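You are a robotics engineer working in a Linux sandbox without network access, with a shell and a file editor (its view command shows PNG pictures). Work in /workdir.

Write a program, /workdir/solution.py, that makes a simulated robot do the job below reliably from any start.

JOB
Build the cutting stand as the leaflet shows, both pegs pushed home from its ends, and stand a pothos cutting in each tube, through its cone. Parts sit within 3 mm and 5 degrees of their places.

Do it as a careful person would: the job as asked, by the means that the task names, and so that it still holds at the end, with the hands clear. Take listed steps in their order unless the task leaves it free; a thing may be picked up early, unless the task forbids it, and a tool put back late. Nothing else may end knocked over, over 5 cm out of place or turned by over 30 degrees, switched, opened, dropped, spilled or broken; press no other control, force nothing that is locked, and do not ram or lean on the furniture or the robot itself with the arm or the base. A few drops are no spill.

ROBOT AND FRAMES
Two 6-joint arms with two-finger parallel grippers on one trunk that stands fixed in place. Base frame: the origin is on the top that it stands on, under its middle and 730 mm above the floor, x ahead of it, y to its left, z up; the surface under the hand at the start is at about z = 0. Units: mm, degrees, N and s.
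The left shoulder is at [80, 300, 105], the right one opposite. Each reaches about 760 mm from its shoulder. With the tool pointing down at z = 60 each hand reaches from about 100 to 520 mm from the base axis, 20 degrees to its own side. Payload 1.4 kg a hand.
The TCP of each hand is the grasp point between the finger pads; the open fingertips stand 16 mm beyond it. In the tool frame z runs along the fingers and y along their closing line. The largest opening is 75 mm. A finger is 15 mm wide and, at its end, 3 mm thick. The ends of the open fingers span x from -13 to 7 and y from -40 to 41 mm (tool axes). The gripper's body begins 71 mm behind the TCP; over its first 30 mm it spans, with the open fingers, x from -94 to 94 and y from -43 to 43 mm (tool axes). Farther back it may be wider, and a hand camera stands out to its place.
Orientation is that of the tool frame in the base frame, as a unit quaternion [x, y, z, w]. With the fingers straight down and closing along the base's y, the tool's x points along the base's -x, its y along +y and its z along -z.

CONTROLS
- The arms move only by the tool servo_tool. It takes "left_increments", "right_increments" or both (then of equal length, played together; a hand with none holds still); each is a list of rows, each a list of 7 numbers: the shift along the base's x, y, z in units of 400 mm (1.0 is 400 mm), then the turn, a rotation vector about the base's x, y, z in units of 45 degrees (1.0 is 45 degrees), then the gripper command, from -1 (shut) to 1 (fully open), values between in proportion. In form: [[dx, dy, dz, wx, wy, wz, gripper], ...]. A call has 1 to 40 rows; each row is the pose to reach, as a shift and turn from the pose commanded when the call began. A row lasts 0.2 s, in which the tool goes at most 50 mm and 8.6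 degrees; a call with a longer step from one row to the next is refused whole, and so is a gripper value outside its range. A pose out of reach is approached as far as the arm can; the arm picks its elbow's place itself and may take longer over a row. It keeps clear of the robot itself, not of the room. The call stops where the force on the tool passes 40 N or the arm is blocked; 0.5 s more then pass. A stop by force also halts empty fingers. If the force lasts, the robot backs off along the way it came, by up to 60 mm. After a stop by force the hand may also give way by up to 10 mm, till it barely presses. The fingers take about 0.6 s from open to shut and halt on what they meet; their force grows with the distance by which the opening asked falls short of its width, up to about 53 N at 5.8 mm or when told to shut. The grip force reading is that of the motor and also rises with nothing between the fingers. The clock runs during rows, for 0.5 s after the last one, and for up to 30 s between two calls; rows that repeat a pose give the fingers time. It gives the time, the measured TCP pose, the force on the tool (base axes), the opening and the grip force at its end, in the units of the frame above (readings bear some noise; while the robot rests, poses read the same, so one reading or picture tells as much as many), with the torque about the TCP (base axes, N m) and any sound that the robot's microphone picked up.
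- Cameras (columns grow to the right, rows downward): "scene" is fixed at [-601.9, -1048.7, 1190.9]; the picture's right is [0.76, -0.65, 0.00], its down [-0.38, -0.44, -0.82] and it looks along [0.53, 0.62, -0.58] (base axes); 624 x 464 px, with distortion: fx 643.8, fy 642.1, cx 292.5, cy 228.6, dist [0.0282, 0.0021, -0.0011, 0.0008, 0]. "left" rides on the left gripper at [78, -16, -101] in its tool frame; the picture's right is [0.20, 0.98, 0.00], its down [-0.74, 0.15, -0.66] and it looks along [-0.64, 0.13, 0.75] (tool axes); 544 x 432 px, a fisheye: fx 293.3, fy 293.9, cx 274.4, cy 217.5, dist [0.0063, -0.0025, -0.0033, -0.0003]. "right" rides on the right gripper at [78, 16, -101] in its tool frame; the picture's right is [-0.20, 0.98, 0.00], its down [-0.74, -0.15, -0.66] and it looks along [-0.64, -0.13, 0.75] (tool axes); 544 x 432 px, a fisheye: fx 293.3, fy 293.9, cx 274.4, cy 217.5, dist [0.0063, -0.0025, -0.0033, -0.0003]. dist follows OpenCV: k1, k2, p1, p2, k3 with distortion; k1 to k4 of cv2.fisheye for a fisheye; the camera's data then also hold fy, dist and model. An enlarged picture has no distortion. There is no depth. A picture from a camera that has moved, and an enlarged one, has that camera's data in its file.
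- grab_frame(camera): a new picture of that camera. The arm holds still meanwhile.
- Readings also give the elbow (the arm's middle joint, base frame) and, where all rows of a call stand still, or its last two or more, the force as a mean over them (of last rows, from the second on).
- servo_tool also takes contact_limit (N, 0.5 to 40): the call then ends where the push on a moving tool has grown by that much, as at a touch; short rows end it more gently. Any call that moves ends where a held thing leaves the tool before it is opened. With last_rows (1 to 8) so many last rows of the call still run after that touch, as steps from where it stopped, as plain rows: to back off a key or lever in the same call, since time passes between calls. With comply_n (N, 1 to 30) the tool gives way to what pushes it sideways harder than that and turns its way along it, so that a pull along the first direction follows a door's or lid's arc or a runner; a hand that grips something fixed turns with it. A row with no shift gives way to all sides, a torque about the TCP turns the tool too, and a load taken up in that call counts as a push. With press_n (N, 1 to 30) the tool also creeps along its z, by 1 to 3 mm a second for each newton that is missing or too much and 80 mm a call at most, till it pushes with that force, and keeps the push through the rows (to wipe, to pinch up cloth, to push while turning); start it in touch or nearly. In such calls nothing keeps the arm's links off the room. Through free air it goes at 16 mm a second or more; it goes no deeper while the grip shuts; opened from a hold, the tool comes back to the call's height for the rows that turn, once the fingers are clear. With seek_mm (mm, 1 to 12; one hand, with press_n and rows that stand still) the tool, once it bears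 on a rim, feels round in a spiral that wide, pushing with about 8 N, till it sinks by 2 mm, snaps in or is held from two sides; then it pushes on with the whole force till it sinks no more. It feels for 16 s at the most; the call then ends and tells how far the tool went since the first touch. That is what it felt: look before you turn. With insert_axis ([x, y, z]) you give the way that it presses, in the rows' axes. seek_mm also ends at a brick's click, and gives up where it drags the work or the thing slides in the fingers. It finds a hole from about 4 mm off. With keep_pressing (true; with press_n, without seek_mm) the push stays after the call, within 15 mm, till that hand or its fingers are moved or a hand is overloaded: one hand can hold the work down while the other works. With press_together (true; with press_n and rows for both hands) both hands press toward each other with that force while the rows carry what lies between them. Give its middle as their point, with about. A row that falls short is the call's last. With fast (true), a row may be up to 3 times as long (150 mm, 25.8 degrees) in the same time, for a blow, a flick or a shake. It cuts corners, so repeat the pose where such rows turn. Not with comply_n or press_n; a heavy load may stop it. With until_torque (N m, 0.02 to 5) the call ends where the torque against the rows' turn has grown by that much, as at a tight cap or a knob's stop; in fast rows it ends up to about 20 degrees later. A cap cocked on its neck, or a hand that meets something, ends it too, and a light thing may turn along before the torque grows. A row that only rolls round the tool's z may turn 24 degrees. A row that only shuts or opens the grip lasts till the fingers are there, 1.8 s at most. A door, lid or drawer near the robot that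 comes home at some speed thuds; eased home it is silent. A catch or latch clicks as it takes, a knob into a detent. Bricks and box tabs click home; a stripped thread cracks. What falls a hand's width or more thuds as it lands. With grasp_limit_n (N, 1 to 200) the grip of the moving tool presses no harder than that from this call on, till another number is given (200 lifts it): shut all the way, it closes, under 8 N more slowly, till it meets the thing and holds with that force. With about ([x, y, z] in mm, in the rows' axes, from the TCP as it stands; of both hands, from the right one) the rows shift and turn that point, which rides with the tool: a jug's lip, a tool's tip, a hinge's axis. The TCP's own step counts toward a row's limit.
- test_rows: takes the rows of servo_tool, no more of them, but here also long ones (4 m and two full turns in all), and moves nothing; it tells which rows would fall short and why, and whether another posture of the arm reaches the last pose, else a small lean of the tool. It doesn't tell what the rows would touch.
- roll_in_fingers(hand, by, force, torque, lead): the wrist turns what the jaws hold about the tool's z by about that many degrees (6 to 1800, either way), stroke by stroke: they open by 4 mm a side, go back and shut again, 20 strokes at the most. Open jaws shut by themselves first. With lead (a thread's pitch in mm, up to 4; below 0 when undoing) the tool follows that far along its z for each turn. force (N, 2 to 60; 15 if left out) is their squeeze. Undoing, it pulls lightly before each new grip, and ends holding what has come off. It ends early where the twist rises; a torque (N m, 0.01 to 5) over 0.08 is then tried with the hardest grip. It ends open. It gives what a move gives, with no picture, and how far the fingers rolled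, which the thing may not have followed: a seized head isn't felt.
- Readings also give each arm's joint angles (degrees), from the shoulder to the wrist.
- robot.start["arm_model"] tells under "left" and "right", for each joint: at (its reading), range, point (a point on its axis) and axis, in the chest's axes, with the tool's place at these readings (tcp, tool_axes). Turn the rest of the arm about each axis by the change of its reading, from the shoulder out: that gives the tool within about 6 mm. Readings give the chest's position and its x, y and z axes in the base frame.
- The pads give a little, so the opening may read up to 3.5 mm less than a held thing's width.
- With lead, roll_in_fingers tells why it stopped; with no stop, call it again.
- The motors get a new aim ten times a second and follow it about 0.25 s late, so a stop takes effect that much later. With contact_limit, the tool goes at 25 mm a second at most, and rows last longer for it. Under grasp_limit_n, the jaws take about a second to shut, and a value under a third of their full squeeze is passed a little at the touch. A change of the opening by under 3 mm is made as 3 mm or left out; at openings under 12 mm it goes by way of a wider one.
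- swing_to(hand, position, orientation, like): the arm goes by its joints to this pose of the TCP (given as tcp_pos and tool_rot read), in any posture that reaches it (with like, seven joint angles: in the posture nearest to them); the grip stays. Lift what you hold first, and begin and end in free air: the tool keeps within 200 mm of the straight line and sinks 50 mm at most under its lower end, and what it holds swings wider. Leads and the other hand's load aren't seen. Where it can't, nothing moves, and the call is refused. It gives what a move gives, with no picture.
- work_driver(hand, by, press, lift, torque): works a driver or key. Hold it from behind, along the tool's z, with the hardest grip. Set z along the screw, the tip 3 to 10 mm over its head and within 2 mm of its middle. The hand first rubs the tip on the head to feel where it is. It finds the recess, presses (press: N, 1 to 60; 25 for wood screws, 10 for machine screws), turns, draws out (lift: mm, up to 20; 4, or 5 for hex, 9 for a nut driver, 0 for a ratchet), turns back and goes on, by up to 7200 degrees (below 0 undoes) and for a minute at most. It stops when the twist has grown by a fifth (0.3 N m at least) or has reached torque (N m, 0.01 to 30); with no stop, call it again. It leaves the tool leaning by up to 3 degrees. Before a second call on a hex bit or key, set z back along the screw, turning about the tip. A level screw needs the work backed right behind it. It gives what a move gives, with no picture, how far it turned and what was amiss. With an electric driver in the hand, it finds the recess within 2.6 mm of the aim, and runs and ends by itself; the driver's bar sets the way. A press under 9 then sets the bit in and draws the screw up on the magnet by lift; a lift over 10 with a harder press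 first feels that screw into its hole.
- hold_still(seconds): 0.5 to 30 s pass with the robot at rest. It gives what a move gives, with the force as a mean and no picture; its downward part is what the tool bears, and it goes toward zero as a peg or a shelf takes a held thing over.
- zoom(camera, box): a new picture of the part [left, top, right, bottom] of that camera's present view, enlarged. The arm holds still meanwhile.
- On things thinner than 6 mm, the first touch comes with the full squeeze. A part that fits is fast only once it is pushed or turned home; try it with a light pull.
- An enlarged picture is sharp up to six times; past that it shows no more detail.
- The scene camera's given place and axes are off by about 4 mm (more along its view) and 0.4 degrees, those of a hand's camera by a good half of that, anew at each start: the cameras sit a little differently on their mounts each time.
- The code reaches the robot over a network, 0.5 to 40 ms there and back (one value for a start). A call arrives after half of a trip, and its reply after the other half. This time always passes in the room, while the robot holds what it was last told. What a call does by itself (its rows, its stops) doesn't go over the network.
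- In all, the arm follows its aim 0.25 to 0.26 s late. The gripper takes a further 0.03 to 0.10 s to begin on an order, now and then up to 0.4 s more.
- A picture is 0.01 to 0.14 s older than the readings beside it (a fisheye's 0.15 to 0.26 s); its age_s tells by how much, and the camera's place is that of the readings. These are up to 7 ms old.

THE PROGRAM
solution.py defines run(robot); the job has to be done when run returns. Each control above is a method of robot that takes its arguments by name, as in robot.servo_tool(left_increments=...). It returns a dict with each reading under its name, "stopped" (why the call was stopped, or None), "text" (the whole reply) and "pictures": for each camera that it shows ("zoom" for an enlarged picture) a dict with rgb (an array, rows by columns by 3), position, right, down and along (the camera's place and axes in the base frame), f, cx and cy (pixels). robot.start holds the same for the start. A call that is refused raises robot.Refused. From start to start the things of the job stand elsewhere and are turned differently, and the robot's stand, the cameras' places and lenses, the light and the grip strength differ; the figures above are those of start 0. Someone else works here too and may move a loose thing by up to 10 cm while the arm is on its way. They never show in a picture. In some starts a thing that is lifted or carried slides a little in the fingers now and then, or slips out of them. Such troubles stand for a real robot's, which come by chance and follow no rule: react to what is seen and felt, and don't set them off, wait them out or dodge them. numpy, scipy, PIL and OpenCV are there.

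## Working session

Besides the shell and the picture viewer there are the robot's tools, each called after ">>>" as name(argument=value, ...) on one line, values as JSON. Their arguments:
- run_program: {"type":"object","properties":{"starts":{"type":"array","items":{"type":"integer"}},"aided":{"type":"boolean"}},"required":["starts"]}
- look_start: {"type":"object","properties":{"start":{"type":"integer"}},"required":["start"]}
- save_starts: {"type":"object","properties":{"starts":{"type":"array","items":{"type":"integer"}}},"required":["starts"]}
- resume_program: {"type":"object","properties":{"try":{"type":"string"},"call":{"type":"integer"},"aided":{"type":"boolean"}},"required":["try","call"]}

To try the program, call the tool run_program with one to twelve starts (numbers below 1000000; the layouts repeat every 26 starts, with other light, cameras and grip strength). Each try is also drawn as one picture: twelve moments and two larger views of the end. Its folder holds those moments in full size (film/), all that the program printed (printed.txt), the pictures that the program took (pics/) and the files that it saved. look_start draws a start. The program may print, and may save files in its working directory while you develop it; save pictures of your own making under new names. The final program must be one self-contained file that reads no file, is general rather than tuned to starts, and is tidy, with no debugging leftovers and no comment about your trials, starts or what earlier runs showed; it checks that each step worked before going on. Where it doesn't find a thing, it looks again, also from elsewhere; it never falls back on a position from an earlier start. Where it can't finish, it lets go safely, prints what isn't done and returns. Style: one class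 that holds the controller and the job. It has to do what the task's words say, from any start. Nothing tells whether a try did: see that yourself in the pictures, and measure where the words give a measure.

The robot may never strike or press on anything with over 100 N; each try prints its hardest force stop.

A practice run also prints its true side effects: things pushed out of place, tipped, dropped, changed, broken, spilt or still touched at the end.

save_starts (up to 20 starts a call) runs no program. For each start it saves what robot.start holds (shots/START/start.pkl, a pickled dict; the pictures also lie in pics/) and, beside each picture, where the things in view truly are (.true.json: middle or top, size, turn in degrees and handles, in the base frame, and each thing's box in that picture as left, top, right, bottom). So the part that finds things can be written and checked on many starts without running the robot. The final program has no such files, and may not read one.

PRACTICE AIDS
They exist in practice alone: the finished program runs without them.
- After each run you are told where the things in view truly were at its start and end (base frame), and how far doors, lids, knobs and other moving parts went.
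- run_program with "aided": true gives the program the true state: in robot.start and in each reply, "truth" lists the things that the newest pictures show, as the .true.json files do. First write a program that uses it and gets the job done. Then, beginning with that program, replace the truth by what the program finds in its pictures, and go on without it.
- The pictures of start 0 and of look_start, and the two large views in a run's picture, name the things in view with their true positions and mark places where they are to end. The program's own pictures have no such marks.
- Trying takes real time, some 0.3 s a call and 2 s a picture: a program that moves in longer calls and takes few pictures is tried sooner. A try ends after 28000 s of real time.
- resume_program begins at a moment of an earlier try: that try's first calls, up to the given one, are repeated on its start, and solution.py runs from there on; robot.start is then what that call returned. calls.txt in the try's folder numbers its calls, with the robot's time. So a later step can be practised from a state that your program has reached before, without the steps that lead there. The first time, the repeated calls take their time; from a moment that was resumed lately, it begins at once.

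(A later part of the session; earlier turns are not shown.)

```bash
cd /workdir; sed -n 520,1010p core.py
```

```text
def pixels(view, X):
    return X[..., :2] / np.maximum(X[..., 2:], 1e-2) * view.f + view.centre


def sample(image, uv):
    u = uv.reshape(len(uv), -1, 2).astype(np.float32)
    out = cv2.remap(image, u, None, cv2.INTER_LINEAR, borderMode=cv2.BORDER_REPLICATE)
    return out.reshape(uv.shape[:-1] + image.shape[2:])


def shows(view, points, blockers):
    uv = pixels(view, apply(inverse(view.C), points))
    return (uv > 0).all(1) & (uv < view.size).all(1) & ~hidden(view.C[:3, 3], points, view.blockers + blockers)


def outline(form, eye):
    """A shape's edges with the sides of its round walls, for an eye in the shape's frame."""
    out = [form.edges]
    for W, (z0, r0, z1, r1) in form.walls:
        x, y, z = apply(inverse(W), eye)
        cosine = (r0 + (r1 - r0) * (z - z0) / (z1 - z0)) / max(np.hypot(x, y), 1e-6)
        if abs(cosine) < 0.95:
            for a in np.arctan2(y, x) + np.arccos(cosine) * np.array([-1, 1]):
                out.append(moved_edges(line((r0 * np.cos(a), r0 * np.sin(a), z0), (r1 * np.cos(a), r1 * np.sin(a), z1)), W))
    return np.vstack(out)


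def visible_edges(view, form, T, blockers=(), gap=5):
    """Points on the visible edges, their pixels and normals, and how a move of the shape shifts them."""
    M = inverse(view.C) @ T
    edges = outline(form, inverse(M)[:3, 3])
    X = apply(M, edges[:, :3])
    uv = pixels(view, X)
    tangent = pixels(view, X + 0.1 * edges[:, 3:] @ M[:3, :3].T) - uv
    inside = (X[:, 2] > 15) & (uv > 4).all(1) & (uv < view.size - 5).all(1)
    count = np.floor(np.cumsum(7 * norm(tangent) * inside) / gap)
    i = np.flatnonzero(inside & (np.diff(count, prepend=-1) > 0))
    i = i[~hidden(view.C[:3, 3], apply(T, edges[i, :3]), moved(form.opaque, T, -0.2) + list(blockers) + view.blockers)]
    points, X, normal = edges[i, :3], X[i], unit(tangent[i])[:, ::-1] * (1, -1)
    slope = view.f / X[:, 2:] * np.c_[normal, -(normal * X[:, :2]).sum(1) / X[:, 2]] @ M[:3, :3]
    return points, uv[i], normal, np.c_[slope, np.radians(np.cross(points, slope))]


def nearest_edges(view, uv, normal, reach):
    """How far along each normal the picture has an edge, and how clear it is."""
    steps = np.arange(-reach - 2, reach + 3)
    along = normal[:, ::-1] * (1, -1)
    colour = sample(view.image, uv[:, None, None] + steps[:, None, None] * normal[:, None, None]
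                    + np.array([-2, 0, 2])[:, None] * along[:, None, None]).mean(2) / 64
    slope = (colour[:, 2:] - colour[:, :-2]) / 2
    strength = np.sqrt(slope.mean(2) ** 2 + 2 * (slope[..., 0] - slope[..., 2]) ** 2) / (colour.mean((1, 2))[:, None] + 12)
    a, b, c = strength[:, :-2], strength[:, 1:-1], strength[:, 2:]
    steps = steps[2:-2]
    merit = np.where((b >= a) & (b > c) & (b > 0.012), np.minimum(b, 0.06) ** 0.5 * np.exp(-(steps / (0.8 * reach)) ** 2), 0)
    best = np.arange(len(uv)), merit.argmax(1)
    a, b, c = a[best], b[best], c[best]
    return steps[best[1]] + 0.5 * (a - c) / np.minimum(a - 2 * b + c, -1e-9), np.where(merit[best] > 0, np.minimum(b / 0.03, 1), 0)


def fit(views, form, T, expected, spread, blockers=(), reaches=(9, 6, 4, 3, 2, 2)):
    """Moves a shape from T until its edges lie on those of the pictures; spread holds it near the expected pose."""
    result = Record(T=T, share=0.0, count=0, information=np.zeros((6, 6)))
    for reach in reaches:
        rows = []
        for view in views:
            _, uv, normal, J = visible_edges(view, form, T, blockers)
            if len(uv):
                rows.append(np.c_[J, np.transpose(nearest_edges(view, uv, normal, reach))])
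        if not rows:
            return result
        rows = np.vstack(rows)
        J, offset, clear = rows[:, :6], rows[:, 6], rows[:, 7]
        strayed, step = untwist(inverse(expected) @ T), np.zeros(6)
        prior = np.diag(max(1, len(rows) / len(views) / 12) / np.array(spread, float) ** 2)
        for scale in (0.6, 0.36, 0.24, 0.18):
            weight = clear / (1 + ((offset - J @ step) / max(scale * reach, 0.4)) ** 2) ** 2
            information = J.T @ (J * weight[:, None])
            step = np.linalg.solve(information + prior, J.T @ (weight * offset) - prior @ strayed)
        T = T @ twist(step)
    good = (abs(offset - J @ step) < 1) & (clear > 0)
    return Record(T=T, share=good.mean(), count=int(good.sum()), information=information)


def edge_maps(view, tolerance):
    """For each of eight directions, how well an edge of that direction shows near each pixel."""
    light, warmth, _ = cv2.split(cv2.GaussianBlur(tones(view), (0, 0), 0.7))
    channels = [light, 2 * warmth]
    slopes = [(cv2.Sobel(c, -1, 1, 0) / 8, cv2.Sobel(c, -1, 0, 1) / 8) for c in channels]
    size = 2 * int(tolerance / 2) + 1
    maps = []
    for a in np.arange(8) * np.pi / 8:
        c, s = float(np.cos(a)), float(np.sin(a))
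        m = cv2.magnitude(*[x * c + y * s for x, y in slopes]) - 1.5 * cv2.magnitude(*[y * c - x * s for x, y in slopes])
        m = cv2.GaussianBlur(cv2.dilate(np.clip((m - 0.005) / 0.03, 0, 1), np.ones((size, size))), (0, 0), tolerance / 2)
        maps.append(m - 0.7 * cv2.blur(m, (8 * size + 1, 8 * size + 1)))
    return np.array(maps)


def match(view, form, T, poses, tolerance, blockers=()):
    """How well the edges of a shape, as seen at T, suit the picture at each of the poses."""
    points, _, normal, _ = visible_edges(view, form, T, blockers)
    if not len(points):
        return np.zeros(len(poses))
    pick = slice(None, None, len(points) // 120 + 1)
    direction = np.round(np.arctan2(normal[pick, 1], normal[pick, 0]) / np.pi * 8).astype(int) % 8
    uv = np.round(pixels(view, apply(inverse(view.C) @ poses, points[pick]))).astype(int)
    inside = (uv >= 0).all(2) & (uv < view.size).all(2)
    uv = np.clip(uv, 0, view.size - 1)
    return (edge_maps(view, tolerance)[direction, uv[..., 1], uv[..., 0]] * inside).mean(1)


def best_fit(views, form, expected, poses, scores, spread, blockers=()):
    """Fits a shape from the expected pose and from the best few others, one of which has to suit clearly better to be taken."""
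    best, scores = fit(views, form, expected, expected, spread, blockers), scores.copy()
    marks, bar = corners(form.solids)[::3], best.share + 0.06
    scores[norm(apply(poses, marks) - apply(best.T, marks)).max(1) < 2] = -9
    for _ in range(3):
        if best.share > 0.85:
            break
        T = poses[scores.argmax()]
        found = fit(views, form, T, T @ twist(untwist(inverse(T) @ expected).clip(np.negative(spread), spread)), spread, blockers)
        if found.share > bar:
            best, bar = found, found.share
        scores[norm(apply(poses, marks) - apply(T, marks)).max(1) < 4] = -9
    return best


def locate(views, form, T, doubt, spread, blockers=()):
    """Finds a shape that may be shifted and turned on its level by about doubt mm."""
    reach, step = norm(corners(form.solids)[:, :2]).max(), max(doubt / 7, 0.5)
    turns = span(min(np.degrees(doubt / reach), 12), np.degrees(1.5 * step / reach)) if len(form.yaws) > 1 else (0,)
    poses = T @ flat(*grid(span(doubt, step), span(doubt, step), turns).T)
    scores = sum((match(v, form, T, poses, max(3, step * v.f / norm(v.C[:3, 3] - T[:3, 3])), blockers) for v in views), np.zeros(len(poses)))
    return best_fit(views, form, T, poses, scores, spread, blockers)


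def locate_along(views, form, T, way, blockers):
    """Finds a shape that is at T or may have stopped short of it by up to the way."""
    poses = shift(*np.outer(way, np.linspace(0, 1, int(norm(way) / 1.5) + 2))) @ T
    return best_fit(views, form, T, poses, sum(match(v, form, T, poses, 4, blockers) for v in views), SEATED, blockers)


def locate_held(view, form, tool, grip, doubt, blockers):
    """Finds a shape that may have slid and turned between the fingers by about doubt mm; gives its pose in the tool frame."""
    held, step = joined([(form, grip)]), doubt / 7
    x, z, angle = grid(span(doubt, step), span(doubt, step), span(doubt, step * 1.4)).T
    poses = tool @ shift(x, 0, z) @ turn('y', angle)
    found = best_fit([view], held, tool, poses, match(view, held, tool, poses, max(3, step * view.f / 150), blockers), SLIDING, blockers)
    found.T = inverse(tool) @ found.T @ grip
    return found


# ---------------------------------------------------------------- maps
# A map shows a level plane from above, put together from many views; rows run along x, columns along y.

TABLE = (np.array([0, -960]), np.array([800, 880]))
CELL = 2.0


def onto_plane(view, image, z, region):
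    scale = image.shape[1] / view.size[0]
    centre = (view.centre + 0.5) * scale - 0.5
    M = inverse(view.C) @ shift(*region[0], z)
    H = np.array([[view.f * scale, 0, centre[0]], [0, view.f * scale, centre[1]], [0, 0, 1]]) @ (M[:3, [1, 0, 3]] * (CELL, CELL, 1))
    size = ((region[1] - region[0]) / CELL).astype(int)
    return cv2.warpPerspective(image, H, (size[1], size[0]), flags=cv2.INTER_LINEAR | cv2.WARP_INVERSE_MAP)


def coarse_rays(view):
    """The lines of sight through every eighth pixel, and the shape of their picture."""
    rows, columns = view.size[::-1] // 8
    uv = (grid(np.arange(rows), np.arange(columns))[:, ::-1] + 0.5) * view.size[0] / columns
    return unit(np.c_[(uv - view.centre) / view.f, np.ones(len(uv))] @ view.C[:3, :3].T), (rows, columns)


def trust(view, z, blockers):
    """A small picture of how well each part of a view shows the plane."""
    eye, (rays, size) = view.C[:3, 3], coarse_rays(view)
    steep = np.maximum(-rays[:, 2], 1e-3)
    length = (eye[2] - z) / steep
    weight = steep / (1 + (length / view.f / 1.2) ** 3) * (steep > 0.2) * ~hidden(eye, eye + rays * length[:, None], view.blockers + blockers)
    return cv2.erode(weight.reshape(size).astype(np.float32), np.ones((3, 3)), borderType=cv2.BORDER_CONSTANT, borderValue=0)


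def overhead(views, z, region, blockers):
    """The mean tones on a plane, its edges as vectors of twice their angle, and how well it was seen."""
    total, weights = 0, 1e-4
    for view in views:
        weight = onto_plane(view, trust(view, z, blockers), z, region)
        tone = onto_plane(view, tones(view), z, region)
        gx, gy = (cv2.Sobel(tone[..., :2], -1, *order) / 8 for order in ((0, 1), (1, 0)))
        xx, yy, xy = (product[..., 0] + product[..., 1] for product in (gx * gx, gy * gy, gx * gy))
        power = xx + yy + 0.025 ** 2
        total = total + weight[..., None] * cv2.merge([*cv2.split(tone), (xx - yy) / power, 2 * xy / power])
        weights = weights + weight
    total /= weights[..., None]
    total[weights < 2e-3, :3] = np.median(total[weights >= 2e-3, :3], 0) if (weights >= 2e-3).any() else 0
    return total


def from_above(form, rest):
    """A shape that has fallen over, reduced to its outline at half its height."""
    solids, offsets = moved(form.solids, rest), span(120, 1)
    level = apply(rest, form.edges[:, :3])[:, 2].max() / 2
    inside = np.min([distance(s, grid(offsets, offsets, (level,))) for s in solids], 0).reshape(len(offsets), -1) < 0.5
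    contour = max(cv2.findContours(inside.T.astype(np.uint8), cv2.RETR_EXTERNAL, cv2.CHAIN_APPROX_NONE)[0], key=len)
    points = cv2.approxPolyDP(contour, 1.2, True)[:, 0] + offsets[0]
    return shape([loop([(*p, level) for p in points], 0)], solids, level=level, tint=form.tint, yaws=np.arange(0, 360, 8))


def spot(views, form, region, count, blockers, base=0.0):
    """The likeliest poses of a shape that stands at the height base, each with its score."""
    chart = overhead(views, base + form.level, region, blockers)
    reach = norm(corners(form.solids)[:, :2]).max()
    step = CELL * (2 if reach > 60 else 1)
    chart = cv2.resize(chart, None, fx=CELL / step, fy=CELL / step, interpolation=cv2.INTER_AREA)
    offsets = span(reach + 14, step)
    cells = grid(offsets, offsets, (form.level - 1,))
    rim = form.edges[(abs(form.edges[:, 2] - form.level) < 1.5) & (abs(form.edges[:, 5]) < 0.1)]
    scores, yaws = np.zeros(chart.shape[:2], np.float32), np.zeros(chart.shape[:2])
    for yaw in form.yaws:
        index = np.round((apply(turn('z', yaw), rim[:, :3])[:, :2] - offsets[0]) / step).astype(int)
        kernel = np.zeros((len(offsets),) * 2, complex)
        np.add.at(kernel, tuple(index.T), -np.exp(2j * np.radians(yaw)) * (rim[:, 3] + 1j * rim[:, 4]) ** 2 / len(rim))
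        score = cv2.filter2D(chart[..., 3], -1, kernel.real) + cv2.filter2D(chart[..., 4], -1, kernel.imag)
        if form.tint:
            depth = np.min([distance(s, cells) for s in moved(form.solids, turn('z', yaw))], 0).reshape(kernel.shape)
            inner, outer = depth < 0, (depth > 3) & (depth < 14)
            contrast = cv2.filter2D(chart[..., :3] @ np.float32(form.tint), -1, inner / inner.sum() - outer / outer.sum())
            score = (score + 0.1) * np.clip(contrast / np.dot(form.tint, form.tint), 0, 1.2)
        yaws[score > scores] = yaw
        scores = np.maximum(scores, score)
    places = grid(*[np.arange(n) for n in scores.shape]) * step + region[0] + (step - CELL) / 2
    scores, found = scores.ravel(), []
    for _ in range(count):
        i = scores.argmax()
        found.append((flat(*places[i], yaws.flat[i]) @ shift(z=base), scores[i]))
        scores[norm(places - places[i]) < min(1.5 * reach, 50)] = 0
    return found


# ---------------------------------------------------------------- cuttings

# Marks on a cutting that look green, with their weights; those below zero lie just beside it.
CUTTING_MARKS = np.vstack([
    grid((0,), (0,), np.linspace(2, STEM, 16), (1,)), [(0, 8, 171, 1), (0, 0, -5, -1), (0, 0, -10, -0.5), (0, -3, 174, -0.5)],
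    np.c_[apply(LEAF, grid((-14, 0, 14), (0,), (8, 17, 26, 35))), np.full(12, 0.5)],
    np.c_[apply(LEAF, [(0, 0, 52)]), 1]])


def green_maps(views, blockers, printed):
    """For each view, how green its pixels are and how far they see. Printed things, and the room beyond the table, have green of their own."""
    out = []
    for view in views:
        eye, (rays, size) = view.C[:3, 3], coarse_rays(view)
        depth = 1000 * free_share(eye, eye + 1000 * rays, view.blockers + blockers)
        if printed is not None:
            depth[hidden(eye, eye + 1000 * rays, printed) | (eye[2] + 1000 * rays[:, 2] > 0)] = 0
        depth = cv2.resize(cv2.erode(depth.reshape(size).astype(np.float32), np.ones((3, 3))), tuple(view.size), interpolation=cv2.INTER_NEAREST)
        out.append(cv2.merge([np.clip(10 * tones(view)[..., 2] - 0.4, 0, 1) * (depth > 0), depth]))
    return out


def softened(chart, blur, grow=3):
    return cv2.merge([cv2.GaussianBlur(cv2.dilate(chart[..., 0], np.ones((grow, grow))), (0, 0), blur), chart[..., 1]])


def green_marks(views, maps, poses):
    """For each mark of a cutting at each of the poses: how much green the views show there, and how many of them see it."""
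    points, green, count = apply(poses, CUTTING_MARKS[:, :3]), 0, 0
    for view, chart in zip(views, maps):
        X = apply(inverse(view.C), points)
        found = cv2.remap(chart, pixels(view, X).astype(np.float32), None, cv2.INTER_LINEAR)
        seen = found[..., 1] > norm(X)
        green, count = green + found[..., 0] * seen, count + seen
    return green, count


def greenness(views, maps, poses):
    """How well a cutting at each of the poses suits the views."""
    green, count = green_marks(views, maps, poses)
    return (green + 0.1) / (count + 0.3) @ CUTTING_MARKS[:, 3] / CUTTING_MARKS[:, 3].clip(0).sum()


def green_share(views, maps, T):
    """The share of a cutting's marks in sight that look green; less if few are in sight."""
    green, count = green_marks(views, [softened(m, 0.3) for m in maps], T[None])
    weight = CUTTING_MARKS[:, 3].clip(0)
    return float(green[0] @ weight / max(count[0] @ weight, 4))


def fit_cutting(views, maps, T, pivot, spread, rng, lying=False):
    """Shifts a cutting and turns it about a pivot, by about the spread, to where it suits the views best."""
    doubt = max(spread[:3])
    mean, scatter, cutting = np.zeros(6), np.diag(np.array(spread, float)) ** 2, inverse(pivot) @ T
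    for blur in (doubt, doubt / 2, 1.0):
        soft = [softened(m, blur * v.f / norm(v.C[:3, 3] - T[:3, 3]), 1) for v, m in zip(views, maps)]
        for _ in range(7):
            steps = rng.multivariate_normal(mean, scatter, 300)
            poses = pivot @ twist(steps) @ cutting
            lowest = apply(poses, CUTTING_OUTLINE)[..., 2].min(1)
            scores = greenness(views, soft, poses) - 0.002 * norm(steps / spread) ** 2 * (not lying)
            best = steps[np.argsort(scores + lying * (0.01 * lowest.clip(max=0) - 0.001 * lowest.clip(0, 25)))[-30:]]
            mean, scatter = best.mean(0), 0.4 * scatter + 0.8 * np.cov(best.T)
    T = pivot @ twist(mean) @ cutting
    return T, greenness(views, [softened(m, 0.3) for m in maps], T[None])[0]


def fit_lying_cutting(views, maps, T, doubt, rng):
    T, score = fit_cutting(views, maps, T, T @ shift(z=STEM / 2), doubt * np.array([1, 1, 1, 0.6, 0.6, 3]), rng, True)
    return shift(z=max(2.7 - apply(T, CUTTING_OUTLINE[:2])[:, 2].min(), 0)) @ T, score


def fit_standing_cutting(views, maps, seat, rng):
    """Finds a cutting that leans in its cone, or has stopped short on its way in."""
    n, neck = 6000, shift(z=92)
    lean = twist(np.c_[rng.normal(0, 3, (n, 2)), rng.exponential(60, n) * (rng.random(n) < 0.3), rng.normal(0, 5, (n, 2)), np.zeros(n)])
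    poses = seat @ neck @ lean @ turn('z', rng.uniform(0, 360, n)) @ inverse(neck)
    order = np.argsort(-greenness(views, [softened(m, 5) for m in maps], poses))[:3]
    return max((fit_cutting(views, maps, T, T @ neck, np.array([3, 3, 6, 3, 3, 15]), rng) for T in poses[order]), key=lambda result: result[1])


def stem_guesses(view, chart):
    """Poses for a cutting along each thin green line of a view."""
    size = int(11 * view.f / (1.3 * view.C[2, 3])) | 1
    mask = (chart[..., 0] > 0.5).astype(np.uint8)
    leaves = cv2.dilate(cv2.morphologyEx(mask, cv2.MORPH_OPEN, np.ones((size, size))), np.ones((size, size)))
    lines = cv2.HoughLinesP(mask & ~leaves, 1, np.pi / 360, 4 * size, minLineLength=5 * size, maxLineGap=2 * size)
    kept, heights = [], grid((3, 12, 25, 45, 60, 80, 100), (3, 12, 24, 40, 55))
    for ends in sorted([] if lines is None else lines.reshape(-1, 2, 2), key=lambda e: -norm(e[1] - e[0])):
        if all(abs(np.linalg.det([unit(k[1] - k[0]), ends.mean(0) - k[0]])) > size for k in kept):
            kept.append(ends)
    out = []
    for ends in kept + [k[::-1] for k in kept]:
        rays = np.c_[(ends - view.centre) / view.f, (1, 1)] @ view.C[:3, :3].T
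        points = view.C[:3, 3] + rays * ((heights - view.C[2, 3]) / rays[:, 2])[..., None]
        way = unit(points[:, 1] - points[:, 0])
        along = turn('z', np.degrees(np.arctan2(way[:, 1], way[:, 0]))) @ turn('y', np.degrees(np.arccos(way[:, 2])))
        poses = np.vstack([shift(*points[:, 0].T) @ along, shift(*points[:, 1].T) @ along @ shift(z=-STEM)])
        poses = (poses[:, None] @ turn('z', np.arange(0, 360, 30))).reshape(-1, 4, 4)
        out.append(poses[apply(poses, CUTTING_OUTLINE)[..., 2].min(1) > -12])
    return out


def spot_cuttings(views, maps, region, count, rng):
    """The likeliest poses of lying cuttings, each with its score."""
    soft = [softened(m, 2) for m in maps]
    guesses = [poses[greenness(views, soft, poses).argmax()] for v, m in zip(views, maps) for poses in stem_guesses(v, m)]
    guesses = np.array([T for T in guesses if ((T[:2, 3] > region[0] - 80) & (T[:2, 3] < region[1] + 80)).all()])
    found = []
    for _ in range(count if len(guesses) else 0):
        order = np.argsort(-greenness(views, soft, guesses))[:3]
        found.append(max((fit_lying_cutting(views, maps, guesses[i], 4, rng) for i in order), key=lambda result: result[1]))
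        for view, *charts in zip(views, maps, soft):
            erase_cutting(view, charts, found[-1][0])
    return found


def erase_cutting(view, charts, T):
    """Takes the green of a cutting that is accounted for out of a view's maps."""
    X = apply(inverse(view.C) @ T, CUTTING_OUTLINE)
    if (X[:, 2] > 30).all():
        uv, mask = pixels(view, X).astype(np.int32), np.zeros(view.size[::-1], np.uint8)
        cv2.fillPoly(mask, [uv[2:]], 1)
        cv2.polylines(mask, [uv], False, 1, int(11 * view.f / X[:, 2].mean()) + 1)
        for chart in charts:
            chart[..., 0] *= 1 - mask


class Builder:
    def __init__(self, robot):
        self.robot = robot
        self.reply = robot.start
        self.rng = np.random.default_rng(0)
        self.lenses = robot.start['pictures']
        self.arms = {}
        for hand, side in SIDE.items():
            arm = self.arms[hand] = Record(
                nominal=shift(60, 300 * side), errors=ERROR_MEAN.copy(), spring=np.zeros(6), play=0.0,
                opening=FULL_OPENING, asked=FULL_OPENING, held=None, grip=None, move=None, read=None)
            arm.foot = arm.nominal
            arm.read = self.read_joints(hand)
            arm.mount = inverse(frames(arm.nominal, arm.read)[-1]) @ camera_pose(self.lenses[hand])
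        self.scene_pose = camera_pose(self.lenses['scene'])
        self.things, self.serial, self.board = [], 0, None
        self.room, self.searching = POLE + moved(WALL, shift(x=705)), False

    # ------------------------------------------------------------ where the arms are

    def read_joints(self, hand):
        """The motors' angles, sharpened by the finer reading of the TCP."""
        q, side, foot = self.reply[hand + '_joint angles'], -SIDE[hand], self.arms[hand].nominal
        a = np.array([side * q[0], q[1], q[3], q[4], side * (q[5] - 90), side * q[6]])
        places = frames(foot, a + 0.01 * np.eye(7, 6, -1))[-1][:, :3, 3]
        J = (places[1:] - places[0]).T / 0.01
        return a + np.linalg.solve(J.T @ J + 2 * np.eye(6), J.T @ (self.reply[hand + '_tcp_pos'] - places[0]))

    def joints(self, hand):
        """The true angles of the links."""
        arm = self.arms[hand]
        return arm.read + joint_errors(arm.errors, arm.read, self.payload(hand)) + np.eye(6)[0] * arm.play * arm.errors[PLAY]

    def payload(self, hand):
        held = self.arms[hand].held
        return WEIGHTS.get(held.kind, 0.0) if held else 0.0

    def tool(self, hand, a=None):
        return frames(self.arms[hand].foot, self.joints(hand) if a is None else a)[-1]

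    def camera(self, hand, a=None):
        arm = self.arms[hand]
        return self.tool(hand, a) @ arm.mount @ twist(arm.errors[MOUNT])

    def solve(self, hand, T):
        return joints_for(self.arms[hand].foot, T)

    def slack(self, hand, a):
        """Degrees left to the nearest joint limit or to the stretched arm; negative beyond reach."""
        a = a - self.arms[hand].errors[ZEROS]
        return np.nan_to_num(np.minimum(np.minimum(a - LOW, HIGH - a).min(-1), (a[..., 2] - 22) / 2), nan=-99)

    def arm_solids(self, hand, camera=True, a=None, opening=None):
        links = frames(self.arms[hand].foot, self.joints(hand) if a is None else a)
        bodies = LINKS + [hand_solids(hand, opening or self.arms[hand].opening, camera)]
        return [s for body, T in zip(bodies, links) for s in moved(body, T)]

    # ------------------------------------------------------------ where the things are

    def add(self, kind, T, host=None):
        self.serial += 1
        self.things.append(Record(serial=self.serial, kind=kind, T=T, host=host, seat=None, views=None, lost=False, moves=0, mishaps=0))
        return self.things[-1]

    def put(self, thing, T):
        """Notes a new pose for a thing and for all that sits in it."""
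        for other in self.things:
            if other.host is thing:
                other.T = T @ inverse(thing.T) @ other.T
        thing.T = T

    def solids(self, things):
        return [s for t in things for s in moved(SHAPES[t.kind].solids, t.T)]

    def known(self, *without):
        return [t for t in self.things if not t.lost and t not in without]

    def blockers(self, *without):
        return [s for t in self.known(*without) for s in moved(SHAPES[t.kind].opaque, t.T, -0.6)]

    def other_arm(self, hand, parked_if_free):
        other = OTHER[hand]
        return self.arm_solids(other, a=parked(other) if parked_if_free and not self.arms[other].held else None)

    def obstacles(self, hand, without=(), other_parked=False):
        things = [t for t in self.things if t is not self.arms[hand].held and t not in without]
        unseen = LOW_THINGS * self.searching + TALL_THINGS * bool(self.missing('leaflet') or self.missing('carton'))
        return self.room + unseen + self.solids(things) + moved(self.other_arm(hand, other_parked), np.eye(4), 8)

    # ------------------------------------------------------------ keeping clear

    def clearance(self, *arguments, **options):
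        return self.gaps(*arguments, **options).min(1)

    def gaps(self, hand, a, obstacles, opening=None, load=None, floor=0.0, far=40.0):
        """For each posture, the gaps between the arm with its load and each obstacle; the last one is to the table and itself."""
        if len(a) > 300:
            return np.concatenate([self.gaps(hand, half, obstacles, opening, load, floor, far) for half in np.array_split(a, 2)])
        out = np.full((len(a), len(obstacles) + 1), float(far))
        if not len(a):
            return out
        arm = self.arms[hand]
        links = frames(arm.foot, a)
        tip = hand_balls(hand, arm.opening if opening is None else opening)
        tip = tip if load is None else np.vstack([tip, load])
        bodies = LINK_BALLS[1:] + [tip]
        points = np.concatenate([apply(T, b[:, :3]) for T, b in zip(links[1:], bodies)], 1)
        radii = np.concatenate([b[:, 3] for b in bodies])
        gaps = np.minimum(points[..., 2] - radii - floor, far)
        for T, link in zip(links[:3], LINKS):
            local = apply(inverse(T) @ links[-1], tip[:, :3]).reshape(-1, 3)
            gap = np.min([distance(s, local) for s in link], 0).reshape(len(a), -1) - tip[:, 3] - 6
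            gap[:, (tip[:, 2] < -90) & (tip[:, 0] < 0) & (link is LINKS[2])] = far
            gaps[:, -len(tip):] = np.minimum(gaps[:, -len(tip):], gap)
        out[:, -1] = gaps.min(1)
        points, radii = points.reshape(-1, 3), np.tile(radii, len(a))
        x, y, z = np.ascontiguousarray(points.T)
        reach = radii + far
        for s, column in zip(obstacles, out.T):
            (cx, cy, cz), (ex, ey, ez) = s.T[:3, 3], abs(s.T[:3, :3]) @ s.half
            i = np.flatnonzero(abs(y - cy) < ey + reach)
```

```bash
cd /workdir; sed -n 1010,1440p core.py
```

```text
            i = np.flatnonzero(abs(y - cy) < ey + reach)
            i = i[(abs(z[i] - cz) < ez + reach[i]) & (abs(x[i] - cx) < ex + reach[i])]
            if len(i):
                np.minimum.at(column, i // gaps.shape[1], distance(s, points[i]) - radii[i])
        return out

    def load(self, hand):
        arm = self.arms[hand]
        return balls(moved(SHAPES[arm.held.kind].solids, arm.grip), 9) if arm.held else None

    def travel_of(self, hand, a):
        """The length of each step of a chain of postures, at the part of the hand that goes farthest."""
        marks = apply(self.tool(hand, a), [(0, 0, 16), (90, 0, -105), (-95, 0, -170)])
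        return norm(np.diff(marks, axis=0)).max(1)

    def between(self, hand, a, b, step=14):
        length = self.travel_of(hand, np.linspace(a, b, 6)).sum()
        return np.linspace(a, b, int(length / step) + 2)

    def rising(self, hand, a, height):
        """Postures that take the TCP straight up, the hand leaning outward only as far as the joints ask."""
        T, out, lean = self.tool(hand, a), [a], 0.0
        sideways = turn('z', a[0])
        for z in np.arange(10, height + 9.9, 10):
            leans = lean + np.arange(0, 9)
            poses = shift(*T[:3, 3]) @ shift(z=z) @ sideways @ turn('y', -leans) @ inverse(sideways) @ shift(*-T[:3, 3]) @ T
            options = self.solve(hand, poses)
            fine = np.flatnonzero(self.slack(hand, options) >= min(5, self.slack(hand, a) - 0.5))
            if not len(fine):
                break
            lean = leans[fine[0]]
            out.append(options[fine[0]])
        return np.array(out)

    def escaping(self, hand, a, obstacles, load):
        """Postures that take the hand, step by step, to where it has the most room, and then up."""
        out, steps = [a], shift(*10 * unit(grid((-1, 0, 1), (-1, 0, 1), (1, 0.1))).T)
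        for _ in range(10):
            options = self.solve(hand, steps @ self.tool(hand, out[-1]))
            options = options[self.slack(hand, options) >= min(2, self.slack(hand, a))]
            gaps = self.clearance(hand, options, obstacles, load=load)
            if not len(options) or gaps.max() > 35:
                break
            out.append(options[gaps.argmax()])
        return np.array(out[:-1] + list(self.rising(hand, out[-1], 80)))

    def find_way(self, hand, goal):
        """A chain of postures to the goal, clear of everything known, and its gaps; None if there is no way."""
        start, obstacles, load = self.joints(hand), self.obstacles(hand), self.load(hand)
        ends = self.gaps(hand, np.array([start, goal]), obstacles, load=load)
        if ends[1].min() < -3:
            return None
        ends = np.minimum(ends, np.maximum(ends.min(1, keepdims=True), 4)) - 2
        ups = [self.rising(hand, a, 160) for a in (start, goal)]

        def drawn_in(a, share):
            return a + share * (np.array([a[0], -15, 68, 68, 0, a[5]]) - a)

        def routes():
            yield [start, goal]
            for i, j in ((0, 5), (5, 0), (5, 5), (10, 10), (16, 16)):
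                yield [*ups[0][:i + 1:2], *ups[1][:j + 1:2][::-1]]
            for s, t in ((0.3, 0.3), (0.6, 0.6), (1, 0.4), (0.4, 1), (1, 1)):
                yield [start, drawn_in(start, s), drawn_in(goal, t), goal]
            outs = [self.escaping(hand, a, obstacles, load) for a in (start, goal)]
            yield from ([*first, *last[::-1]] for first in (ups[0][:9], outs[0]) for last in (ups[1][:9], outs[1]))
            for _ in range(50):
                first, last = (up[:self.rng.integers(1, 18):2] if self.rng.random() < 0.5 else out for up, out in zip(ups, outs))
                vias = [drawn_in(a, self.rng.uniform(0.1, 1)) + self.rng.normal(size=6) * (12, 10, 10, 15, 20, 30) for a in (first[-1], last[-1])]
                yield [*first, *np.clip(vias, LOW + (8, 8, 35, 8, 8, 8), HIGH - 8), *last[::-1]]

        for margin, slope in ((30, 0.25), (14, 0.06)):
            for route in routes():
                a = np.vstack([start] + [self.between(hand, p, q)[1:] for p, q in zip(route, route[1:])])
                gone = np.r_[0, np.cumsum(self.travel_of(hand, a))][:, None]
                need = np.minimum(margin, np.minimum(ends[0] + slope * gone, ends[1] + slope * (gone[-1] - gone)))
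                if (self.gaps(hand, a[1::4], obstacles, load=load) >= need[1::4]).all():
                    gaps = self.gaps(hand, a, obstacles, load=load)
                    if (gaps >= need).all():
                        return a[1:], gaps[1:].min(1)
        return None

    # ------------------------------------------------------------ moving

    def command(self, hand, aims, **options):
        """Sends aims, given as motor angles, one a row; arm.spring is how far the last aim leads the motors."""
        arm = self.arms[hand]
        chain = np.vstack([arm.read + arm.spring, np.clip(aims, LOW - 1, HIGH + 1)])
        poses = frames(arm.nominal, chain)[-1]
        steps = untwist(inverse(poses[:-1]) @ poses[1:])
        counts = np.maximum(norm(steps[:, :3]) / 47, norm(steps[:, 3:]) / 8.2).astype(int) + 1
        chain = np.vstack([np.linspace(a, b, n + 1)[1:] for a, b, n in zip(chain, chain[1:], counts)])
        while len(chain):
            start, poses = frames(arm.nominal, arm.read + arm.spring)[-1], frames(arm.nominal, chain[:40])[-1]
            turns = untwist(poses @ inverse(start))[:, 3:]
            count = 1 + np.cumprod(norm(np.diff(turns, axis=0)) < 8.5).sum()
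            rows = np.c_[(poses - start)[:, :3, 3] / 400, turns / 45, np.full(len(poses), 2 * arm.asked / FULL_OPENING - 1)]
            self.take_reply(self.robot.servo_tool(**{hand + '_increments': rows[:count].tolist()}, **options))
            stopped = self.reply['stopped']
            arm.spring, chain = np.zeros(6) if stopped else chain[count - 1] - arm.read, chain[count:]
            if arm.held and (arm.opening < 3 or 'left the tool' in (stopped or '')):
                self.lose(hand)
            if stopped:
                raise RuntimeError(f'the {hand} arm was stopped: {stopped}')

    def lose(self, hand):
        """Notes that a thing has left the hand, and where it is likely to have landed."""
        arm = self.arms[hand]
        thing, arm.held = arm.held, None
        below = [T for T in (arm.move.take.stations[0], arm.move.leave.stations[0] @ arm.move.turn) if norm((T - thing.T)[:2, 3]) < 20]
        thing.T, thing.lost = below[0] if below else shift(z=-corners(self.solids([thing]))[:, 2].min()) @ thing.T, True
        thing.host = self.host_of(thing)
        self.set_fingers(hand, arm.move.part.opening)
        raise RuntimeError(f'the {thing.kind} slipped out of the {hand} hand')

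    def take_reply(self, reply):
        self.reply = reply
        for hand, arm in self.arms.items():
            before, arm.read = arm.read, self.read_joints(hand)
            arm.spring = arm.spring + before - arm.read
            arm.play = np.clip(arm.play - (arm.read[0] - before[0]) / arm.errors[PLAY], -1, 1)
            arm.opening = reply[hand + '_grip_width']
            if arm.held:
                arm.held.T = self.tool(hand) @ arm.grip

    def motor_angles(self, hand, a):
        return a - joint_errors(self.arms[hand].errors, a, self.payload(hand))

    def follow(self, hand, postures, speed):
        """Goes through a chain of postures, easing in and out, with the aims ahead by the friction."""
        arm = self.arms[hand]
        postures = np.vstack([self.joints(hand), postures])
        turns = norm(untwist(inverse(self.tool(hand, postures[:-1])) @ self.tool(hand, postures[1:]))[:, 3:])
        clock = np.r_[0, np.cumsum(np.maximum(self.travel_of(hand, postures) / speed, turns / 26) + 1e-6)]
        count = int(clock[-1] / 0.2) + 3
        pace = np.minimum(np.minimum(np.arange(1, count + 1), np.arange(count, 0, -1)), 3)
        times = np.r_[0, np.cumsum(pace)] / pace.sum() * clock[-1]
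        a = self.motor_angles(hand, np.array([np.interp(times, clock, column) for column in postures.T]).T)
        lead, aims = np.clip(arm.spring, -FRICTION, FRICTION), []
        for last, now in zip(a, a[1:]):
            lead = np.clip(lead + 3 * (now - last), -0.8 * FRICTION, 0.8 * FRICTION)
            aims.append(now + lead)
        self.command(hand, np.array(aims))

    def go(self, hand, goal):
        """Goes to a posture, slowly where the way is narrow."""
        way = self.find_way(hand, goal)
        if way:
            self.follow(hand, way[0], np.clip(5 * way[1], 45, 190))
        return bool(way)

    def go_to(self, hand, T):
        if not (self.park(OTHER[hand]) and self.go(hand, self.reach(hand, T))):
            raise RuntimeError(f'the {hand} arm finds no free way')

    def reach(self, hand, poses):
        a = self.solve(hand, poses)
        if np.isnan(a).any():
            raise RuntimeError(f'the {hand} arm cannot reach that far')
        return a

    def glide(self, hand, T, speed=35):
        """Takes the tool to a pose on the straight way."""
        here = self.tool(hand)
        step = untwist(inverse(here) @ T)
        shares = np.linspace(0, 1, int(max(norm(step[:3]) / 4, norm(step[3:]) / 2)) + 2)[1:, None]
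        self.follow(hand, self.reach(hand, here @ twist(shares * step)), speed)

    def wiggle(self, hand, postures, strengths=GENTLE):
        """Goes through postures, one a row, with a shake that overcomes the friction of the joints and of a tight fit."""
        shake = (strengths * (-1) ** np.arange(len(strengths)))[:, None] * SHAKE
        self.command(hand, self.motor_angles(hand, postures) + shake)
        self.arms[hand].play = 0.0

    def pressing(self, hand, poses, point, force):
        """The postures to aim at, so that the tool stays at these poses while a point of it presses with a force."""
        a = self.reach(hand, poses)
        levers = np.stack([apply(self.tool(hand, a + d), point) - apply(poses, point) for d in 0.01 * np.eye(6)], -2) / np.radians(10)
        return a + GIVE * (levers * np.asarray(force)[..., None, :]).sum(-1)

    def settle(self, hand, T, tolerance=1.2, points=((0, 0, 0),), tries=3):
        """Shakes the joints free of their friction, in free air, until these points of the tool are where the pose puts them."""
        arm = self.arms[hand]
        for _ in range(tries):
            self.wiggle(hand, self.reach(hand, T), FADING)
            arm.spring *= np.interp(abs(arm.spring), (0.2, 0.8), (0.65, 0.15))
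            if norm(apply(self.tool(hand), points) - apply(T, points)).max() < tolerance:
                return True
        return False

    def set_fingers(self, hand, opening, **options):
        arm = self.arms[hand]
        arm.asked = opening
        self.command(hand, np.tile(arm.read + arm.spring, (4, 1)), **options)

    def park(self, hand):
        """Takes a free hand out of the way."""
        return bool(self.arms[hand].held) or abs(self.joints(hand) - parked(hand)).max() < 4 or self.go(hand, parked(hand))

    def begin_search(self):
        """Lifts both hands, as far as the way up is free, and from now on keeps them above anything that may stand on the table."""
        for hand in SIDE if not self.searching else ():
            a = self.rising(hand, self.joints(hand), 200 - self.tool(hand)[2, 3])
            gaps = self.gaps(hand, a, self.obstacles(hand, [t for t in self.things if t.lost]))
            a = a[1:np.cumprod((gaps >= np.minimum(gaps[0] - 2, 5)).all(1)).sum()]
            if len(a):
                self.follow(hand, a, 80)
        self.searching = True

    # ------------------------------------------------------------ looking

    def look(self, camera, points=None, pad=10, frame=None):
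        """An enlarged picture that holds the points."""
        lens = self.lenses[camera]
        size = np.array(lens['rgb'].shape[1::-1])
        C = self.scene_pose if camera == 'scene' else self.camera(camera)
        if frame is None:
            uv = lens_pixels(lens, apply(inverse(C), points))
            low, high = np.clip(uv.min(0) - pad, 0, size - 60), np.clip(uv.max(0) + pad, 60, size)
            grow = np.maximum(130 - (high - low), 0) / 2
            frame = np.r_[np.maximum(low - grow, 0), np.minimum(high + grow, size)]
        reply = self.robot.zoom(camera=camera, box=[int(v) for v in frame])
        blockers = [s for hand in SIDE for s in moved(self.arm_solids(hand, hand != camera), np.eye(4), 1 if hand == camera else 5)]
        return make_view(reply['pictures']['zoom'], C, blockers + POLE)

    def in_sight(self, hand, a, points, blockers=(), frame=(15, 15, 529, 417)):
        """For each posture, which of the points the hand's camera would see."""
        arm = self.arms[hand]
        tool, C = self.tool(hand, a), self.camera(hand, a)
        uv = lens_pixels(self.lenses[hand], apply(inverse(C), points))
        seen = (uv > frame[:2]).all(-1) & (uv < frame[2:]).all(-1)
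        local = apply(inverse(tool), points).reshape(-1, 3)
        seen &= ~hidden(arm.mount[:3, 3], local, hand_solids(hand, arm.opening, False)).reshape(seen.shape)
        links = frames(arm.foot, a)
        for k in np.flatnonzero(seen.any(1)) if blockers else ():
            body = moved(LINKS[0], links[0][k]) + moved(LINKS[1][:1], links[1][k])
            seen[k, seen[k]] = ~hidden(C[k, :3, 3], points[seen[k]], body + blockers)
        return seen

    def tour(self, hand, postures):
        """Goes to each of the postures in turn, the nearest first, and rests there."""
        if postures:
            self.park(OTHER[hand])
        while postures:
            here = self.joints(hand)
            if self.go(hand, postures.pop(int(np.argmin([abs(a - here).max() for a in postures])))):
                self.take_reply(self.robot.hold_still(seconds=0.5))
                yield

    def scan(self, region, count, views):
        """So many more views that each spot of a region has been seen from above, and several times."""
        spots = grid(np.arange(max(region[0][0], 60), min(region[1][0], 730), 45),
                     np.arange(max(region[0][1], -820), min(region[1][1], 830), 45), (0, 100))

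        def quality(C):
            sight = spots - C[..., None, :3, 3]
            return np.clip(-1.4 * unit(sight)[..., 2] - 0.2, 0, 1) * np.clip(450 / norm(sight), 0, 1)

        blockers, options, worth = POLE + self.blockers(), [], []
        for hand in SIDE:
            a = self.rng.uniform((-110, -45, 40, 20, -80, -140), (110, 50, 150, 130, 80, 140), (4000, 6)).clip(LOW + 5, HIGH - 5)
            a = a[(self.tool(hand, a)[:, 2, 3] > 150) & (self.camera(hand, a)[:, 2, 2] < -0.5)][:700]
            a = a[self.clearance(hand, a, self.obstacles(hand, other_parked=True)) > 30]
            options += [(hand, posture) for posture in a]
            worth.append(self.in_sight(hand, a, spots, blockers, WIDE) * quality(self.camera(hand, a)))
        worth, chosen = np.vstack(worth), []
        seen = sum((shows(v, spots, blockers) * quality(v.C) for v in views), np.zeros(len(spots)))
        for _ in range(count):
            chosen.append((worth @ 0.15 ** seen).argmax())
            seen += worth[chosen[-1]]
            worth[chosen[-1]] = 0
        return [self.look(hand, frame=WIDE) for hand in SIDE
                for _ in self.tour(hand, [options[i][1] for i in chosen if options[i][0] == hand])]

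    def viewpoints(self, hand, points, count, blockers, steep):
        """Postures from which the hand's camera sees the points from close by and from different sides, and what the worst one costs."""
        arm, middle, n = self.arms[hand], points.mean(0), 12000
        uniform = self.rng.uniform
        eye = shift(*middle) @ turn('z', uniform(0, 360, n)) @ turn('y', uniform(0, 90, n)) @ shift(z=uniform(170, 430, n))
        C = eye @ turn('x', 180) @ turn('z', uniform(0, 360, n)) @ turn('x', uniform(-32, -5, n)) @ turn('y', uniform(-28, 28, n))
        a = self.solve(hand, C @ inverse(arm.mount @ twist(arm.errors[MOUNT])))
        sight = C[:, :3, 3] - middle
        cost = norm(sight) / 100 + abs(np.degrees(np.arcsin(unit(sight)[:, 2])) - steep) / 15 + abs(a - self.joints(hand)).max(1) / 100
        i = np.flatnonzero((self.slack(hand, a) > 4) & (self.tool(hand, a)[:, 2, 3] > 70 + 70 * self.searching))
        i = i[np.argsort(cost[i])[:1200]]
        i = i[self.clearance(hand, a[i], self.obstacles(hand, other_parked=True)) > 30][:300]
        if len(i) < count:
            return list(a[i]), 99 - len(i)
        cost, chosen = cost[i] + 6 * (1 - self.in_sight(hand, a[i], points, blockers + POLE + self.other_arm(hand, True)).mean(1)), []
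        for _ in range(count):
            worst = cost.min()
            chosen.append(i[cost.argmin()])
            cost = cost + 1.5 / (0.05 + norm(unit(sight[i]) - unit(sight[chosen[-1]]))) ** 1.5
        return list(a[chosen]), worst

    def close_views(self, points, count, blockers, steep=50):
        """Close views of the points, by the free hand that sees them best."""
        plans = {hand: self.viewpoints(hand, points, count, blockers, steep) for hand in SIDE if not self.arms[hand].held}
        hand = min(plans, key=lambda hand: plans[hand][1])
        views = [self.look(hand, points) for _ in self.tour(hand, plans[hand][0])]
        if not views:
            raise RuntimeError('no hand can look at that place')
        return views

    # ------------------------------------------------------------ calibration

    def board_in_camera(self, hand, errors, read, play, board):
        arm = self.arms[hand]
        a = read + joint_errors(errors, read) + np.eye(6)[0] * play[..., None] * errors[PLAY]
        return inverse(frames(arm.nominal @ twist(errors[FOOT]), a)[-1] @ arm.mount @ twist(errors[MOUNT])) @ board

    def calibration_postures(self, hand, board, count):
        """Postures with the board in sight that together tell the most about the arm's errors."""
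        arm = self.arms[hand]
        toward = np.degrees(np.arctan2(*(board - arm.nominal)[1::-1, 3]))
        a = self.rng.uniform((toward - 65, -35, 30, -30, -70, -105), (toward + 65, 65, 135, 80, 70, 105), (6000, 6))
        a = a[(self.tool(hand, a)[:, 2, 3] > 140) & (self.tool(hand, a)[:, 0, 3] > 60)]
        marks = apply(board, grid(span(200, 100), (-48, 48), (24,)))
        a = a[self.in_sight(hand, a, marks).mean(1) > 0.75][:400]
        a = a[self.clearance(hand, a, self.obstacles(hand, other_parked=True)) > 30]
        seen = self.board_in_camera(hand, arm.errors, a, np.zeros(len(a)), board)
        J = np.stack([untwist(inverse(seen) @ self.board_in_camera(hand, arm.errors + d, a, np.zeros(len(a)), board))
                      for d in np.diag(ERROR_SPREAD) * 0.01], -1) * 100
        J /= np.array([0.4, 0.4, 0.6, 0.3, 0.1, 0.1])[:, None] * (0.3 + norm(seen[:, :3, 3]) / 400)[:, None, None]
        chosen, known = [], np.eye(len(ERROR_SPREAD))
        for _ in range(min(count, len(a))):
            gain = np.linalg.slogdet(np.eye(6) + J @ np.linalg.inv(known) @ np.swapaxes(J, 1, 2))[1]
            gain[chosen] = -9
            chosen.append(gain.argmax())
            known = known + J[chosen[-1]].T @ J[chosen[-1]]
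        return list(a[chosen])

    def sight_board(self, hand, board, doubt):
        """Measures the board from where the hand's camera is, whose aim may be off by doubt degrees."""
        arm, form = self.arms[hand], SHAPES['board']
        view = self.look(hand, apply(board, corners(form.solids)), 10 + 4 * doubt)
        turns = grid(*[span(doubt, max(doubt / 8, 0.5))] * 3)
        poses = view.C @ twist(np.c_[0 * turns, turns]) @ inverse(view.C) @ board
        found = best_fit([view], form, board, poses, match(view, form, board, poses, 6), (40, 40, 40, 15, 15, 15))
        if found.share < 0.7 or found.count < 80:
            return None
        doubts = np.linalg.inv(found.information / 0.5 ** 2 + 1e-4 * np.eye(6)) + np.diag([0.2, 0.2, 0.2, 0.25, 0.04, 0.04]) ** 2
        return Record(hand=hand, read=arm.read, play=arm.play, seen=inverse(view.C) @ found.T,
                      weight=np.linalg.cholesky(np.linalg.inv(doubts)).T)

    def adjust(self, sightings, guess):
        """Finds both arms' errors and the board's place from all sightings of the board."""
        n = len(ERROR_MEAN)
        spread = np.r_[ERROR_SPREAD, ERROR_SPREAD, 12, 12, 2]
        mean = np.r_[ERROR_MEAN, ERROR_MEAN, guess[:2, 3], yaw_of(guess)]
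        groups = [(k, hand, {key: np.array([getattr(s, key) for s in sightings if s.hand == hand]) for key in ('read', 'play', 'seen', 'weight')})
                  for k, hand in enumerate(SIDE) if any(s.hand == hand for s in sightings)]

        def misses(x):
            return np.concatenate([(g['weight'] @ untwist(inverse(g['seen']) @ self.board_in_camera(
                hand, x[k * n:k * n + n], g['read'], g['play'], flat(*x[-3:])))[..., None])[..., 0] for k, hand, g in groups])

        x = mean.copy()
        for scale in (100, 12, 5, 4):
            miss = misses(x)
            J = np.stack([(misses(x + d) - miss).ravel() for d in np.diag(spread) * 0.01], -1) * 100
            weight = np.repeat(1 / (1 + (norm(miss) / scale) ** 2), 6)
            x += spread * np.linalg.solve(J.T @ (J * weight[:, None]) + np.eye(len(x)), -J.T @ (weight * miss.ravel()) - (x - mean) / spread)
        for k, arm in enumerate(self.arms.values()):
            arm.errors = x[k * n:k * n + n]
            arm.foot = arm.nominal @ twist(arm.errors[FOOT])
        return flat(*x[-3:])

    def calibrate(self, guess):
        sightings, board = [], guess
        for hand in SIDE:
            mine = 0
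            for _ in self.tour(hand, self.calibration_postures(hand, board, 12)):
                sighting = self.sight_board(hand, board, 7 if mine < 3 else 3)
                if sighting:
                    sightings.append(sighting)
                    mine += 1
                    if mine in (3, 6):
                        board = self.adjust(sightings, guess)
            if mine < 5:
                raise RuntimeError(f'the {hand} camera could not find the base board')
        return self.adjust(sightings, guess)

    # ------------------------------------------------------------ finding things

    def first_sight_of_board(self):
        """The board as the scene camera shows it; the arm on its side bows aside in case it hides the board."""
        views, form = [], SHAPES['board']
        hand = 'left' if self.scene_pose[1, 3] > 0 else 'right'
        self.park(OTHER[hand])
        for posture in (parked(hand), (95 * SIDE[hand], 25, 60, 60, 0, 0), (50 * SIDE[hand], 30, 60, 45, 0, 0)):
            self.go(hand, np.array(posture, float))
            views += [self.look('scene', grid((200, 580), (y - 230, y + 230), (0, 30)), 0) for y in (-300, 0, 300)]
            guesses = [(score, locate(views, form, T, 8, (8, 8, 8, 0.4, 0.4, 3))) for T, score in spot(views, form, TABLE, 4, [])]
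            score, found = max(guesses, key=lambda guess: guess[0] * guess[1].share)
            if score > 0.55 and found.share > 0.7:
                break
        return flat(*found.T[:2, 3], yaw_of(found.T))

    def missing(self, kind):
        return INVENTORY[kind][0] - sum(t.kind == kind for t in self.things)

    def greens(self, views, wanted=None):
        """The green in the views, without that of the known cuttings other than the wanted one."""
        cuttings = [t for t in self.known() if t.kind == 'cutting']
        printed = [s for t in self.things if t.kind in ('leaflet', 'carton') for s in moved(SHAPES[t.kind].solids[:1], t.T, 3)]
        blockers = self.blockers(*cuttings) + self.solids([t for t in self.known() if t.kind == 'tube'])
        maps = green_maps(views, blockers, None if wanted and wanted.T[2, 2] > 0.5 else printed)
        for thing in cuttings:
            for view, chart in zip(views, maps) if thing is not wanted else ():
                erase_cutting(view, [chart], thing.T)
        return maps

    def guesses(self, kind, views, region, count, rest=None, base=0.0):
        """Fits for things of a kind that the views may show and that are not known yet, the likeliest first."""
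        if kind == 'cutting':
            yield from (Record(T=T, share=score - 0.2) for T, score in spot_cuttings(views, self.greens(views), region, count, self.rng))
            return
        form, blockers = SHAPES[kind], self.blockers()
        for T, score in spot(views, form if rest is None else from_above(form, rest), region, count + 4, blockers, base):
            T = T if rest is None else T @ rest
            middle = apply(T, form.solids[0].T[None, :3, 3])
            if score > INVENTORY[kind][1] * (1 if rest is None else 0.5) and all(distance(s, middle) > 2 for s in self.solids(self.known())):
                best = sorted(views, key=lambda v: -len(visible_edges(v, form, T, blockers)[0]))[:6]
                yield locate(best, form, T, 12 if kind in ('leaflet', 'carton') else 5, STANDING if rest is None else FALLEN, blockers)

    def admit(self, kind, found):
        """Adds a thing that a fit has shown, after a closer look if the fit leaves doubt."""
        form, least = SHAPES[kind], INVENTORY[kind][2]
        if 0.6 * least < found.share < least:
            views = self.close_views(corners(moved(form.solids, found.T)), 3, self.blockers())
```

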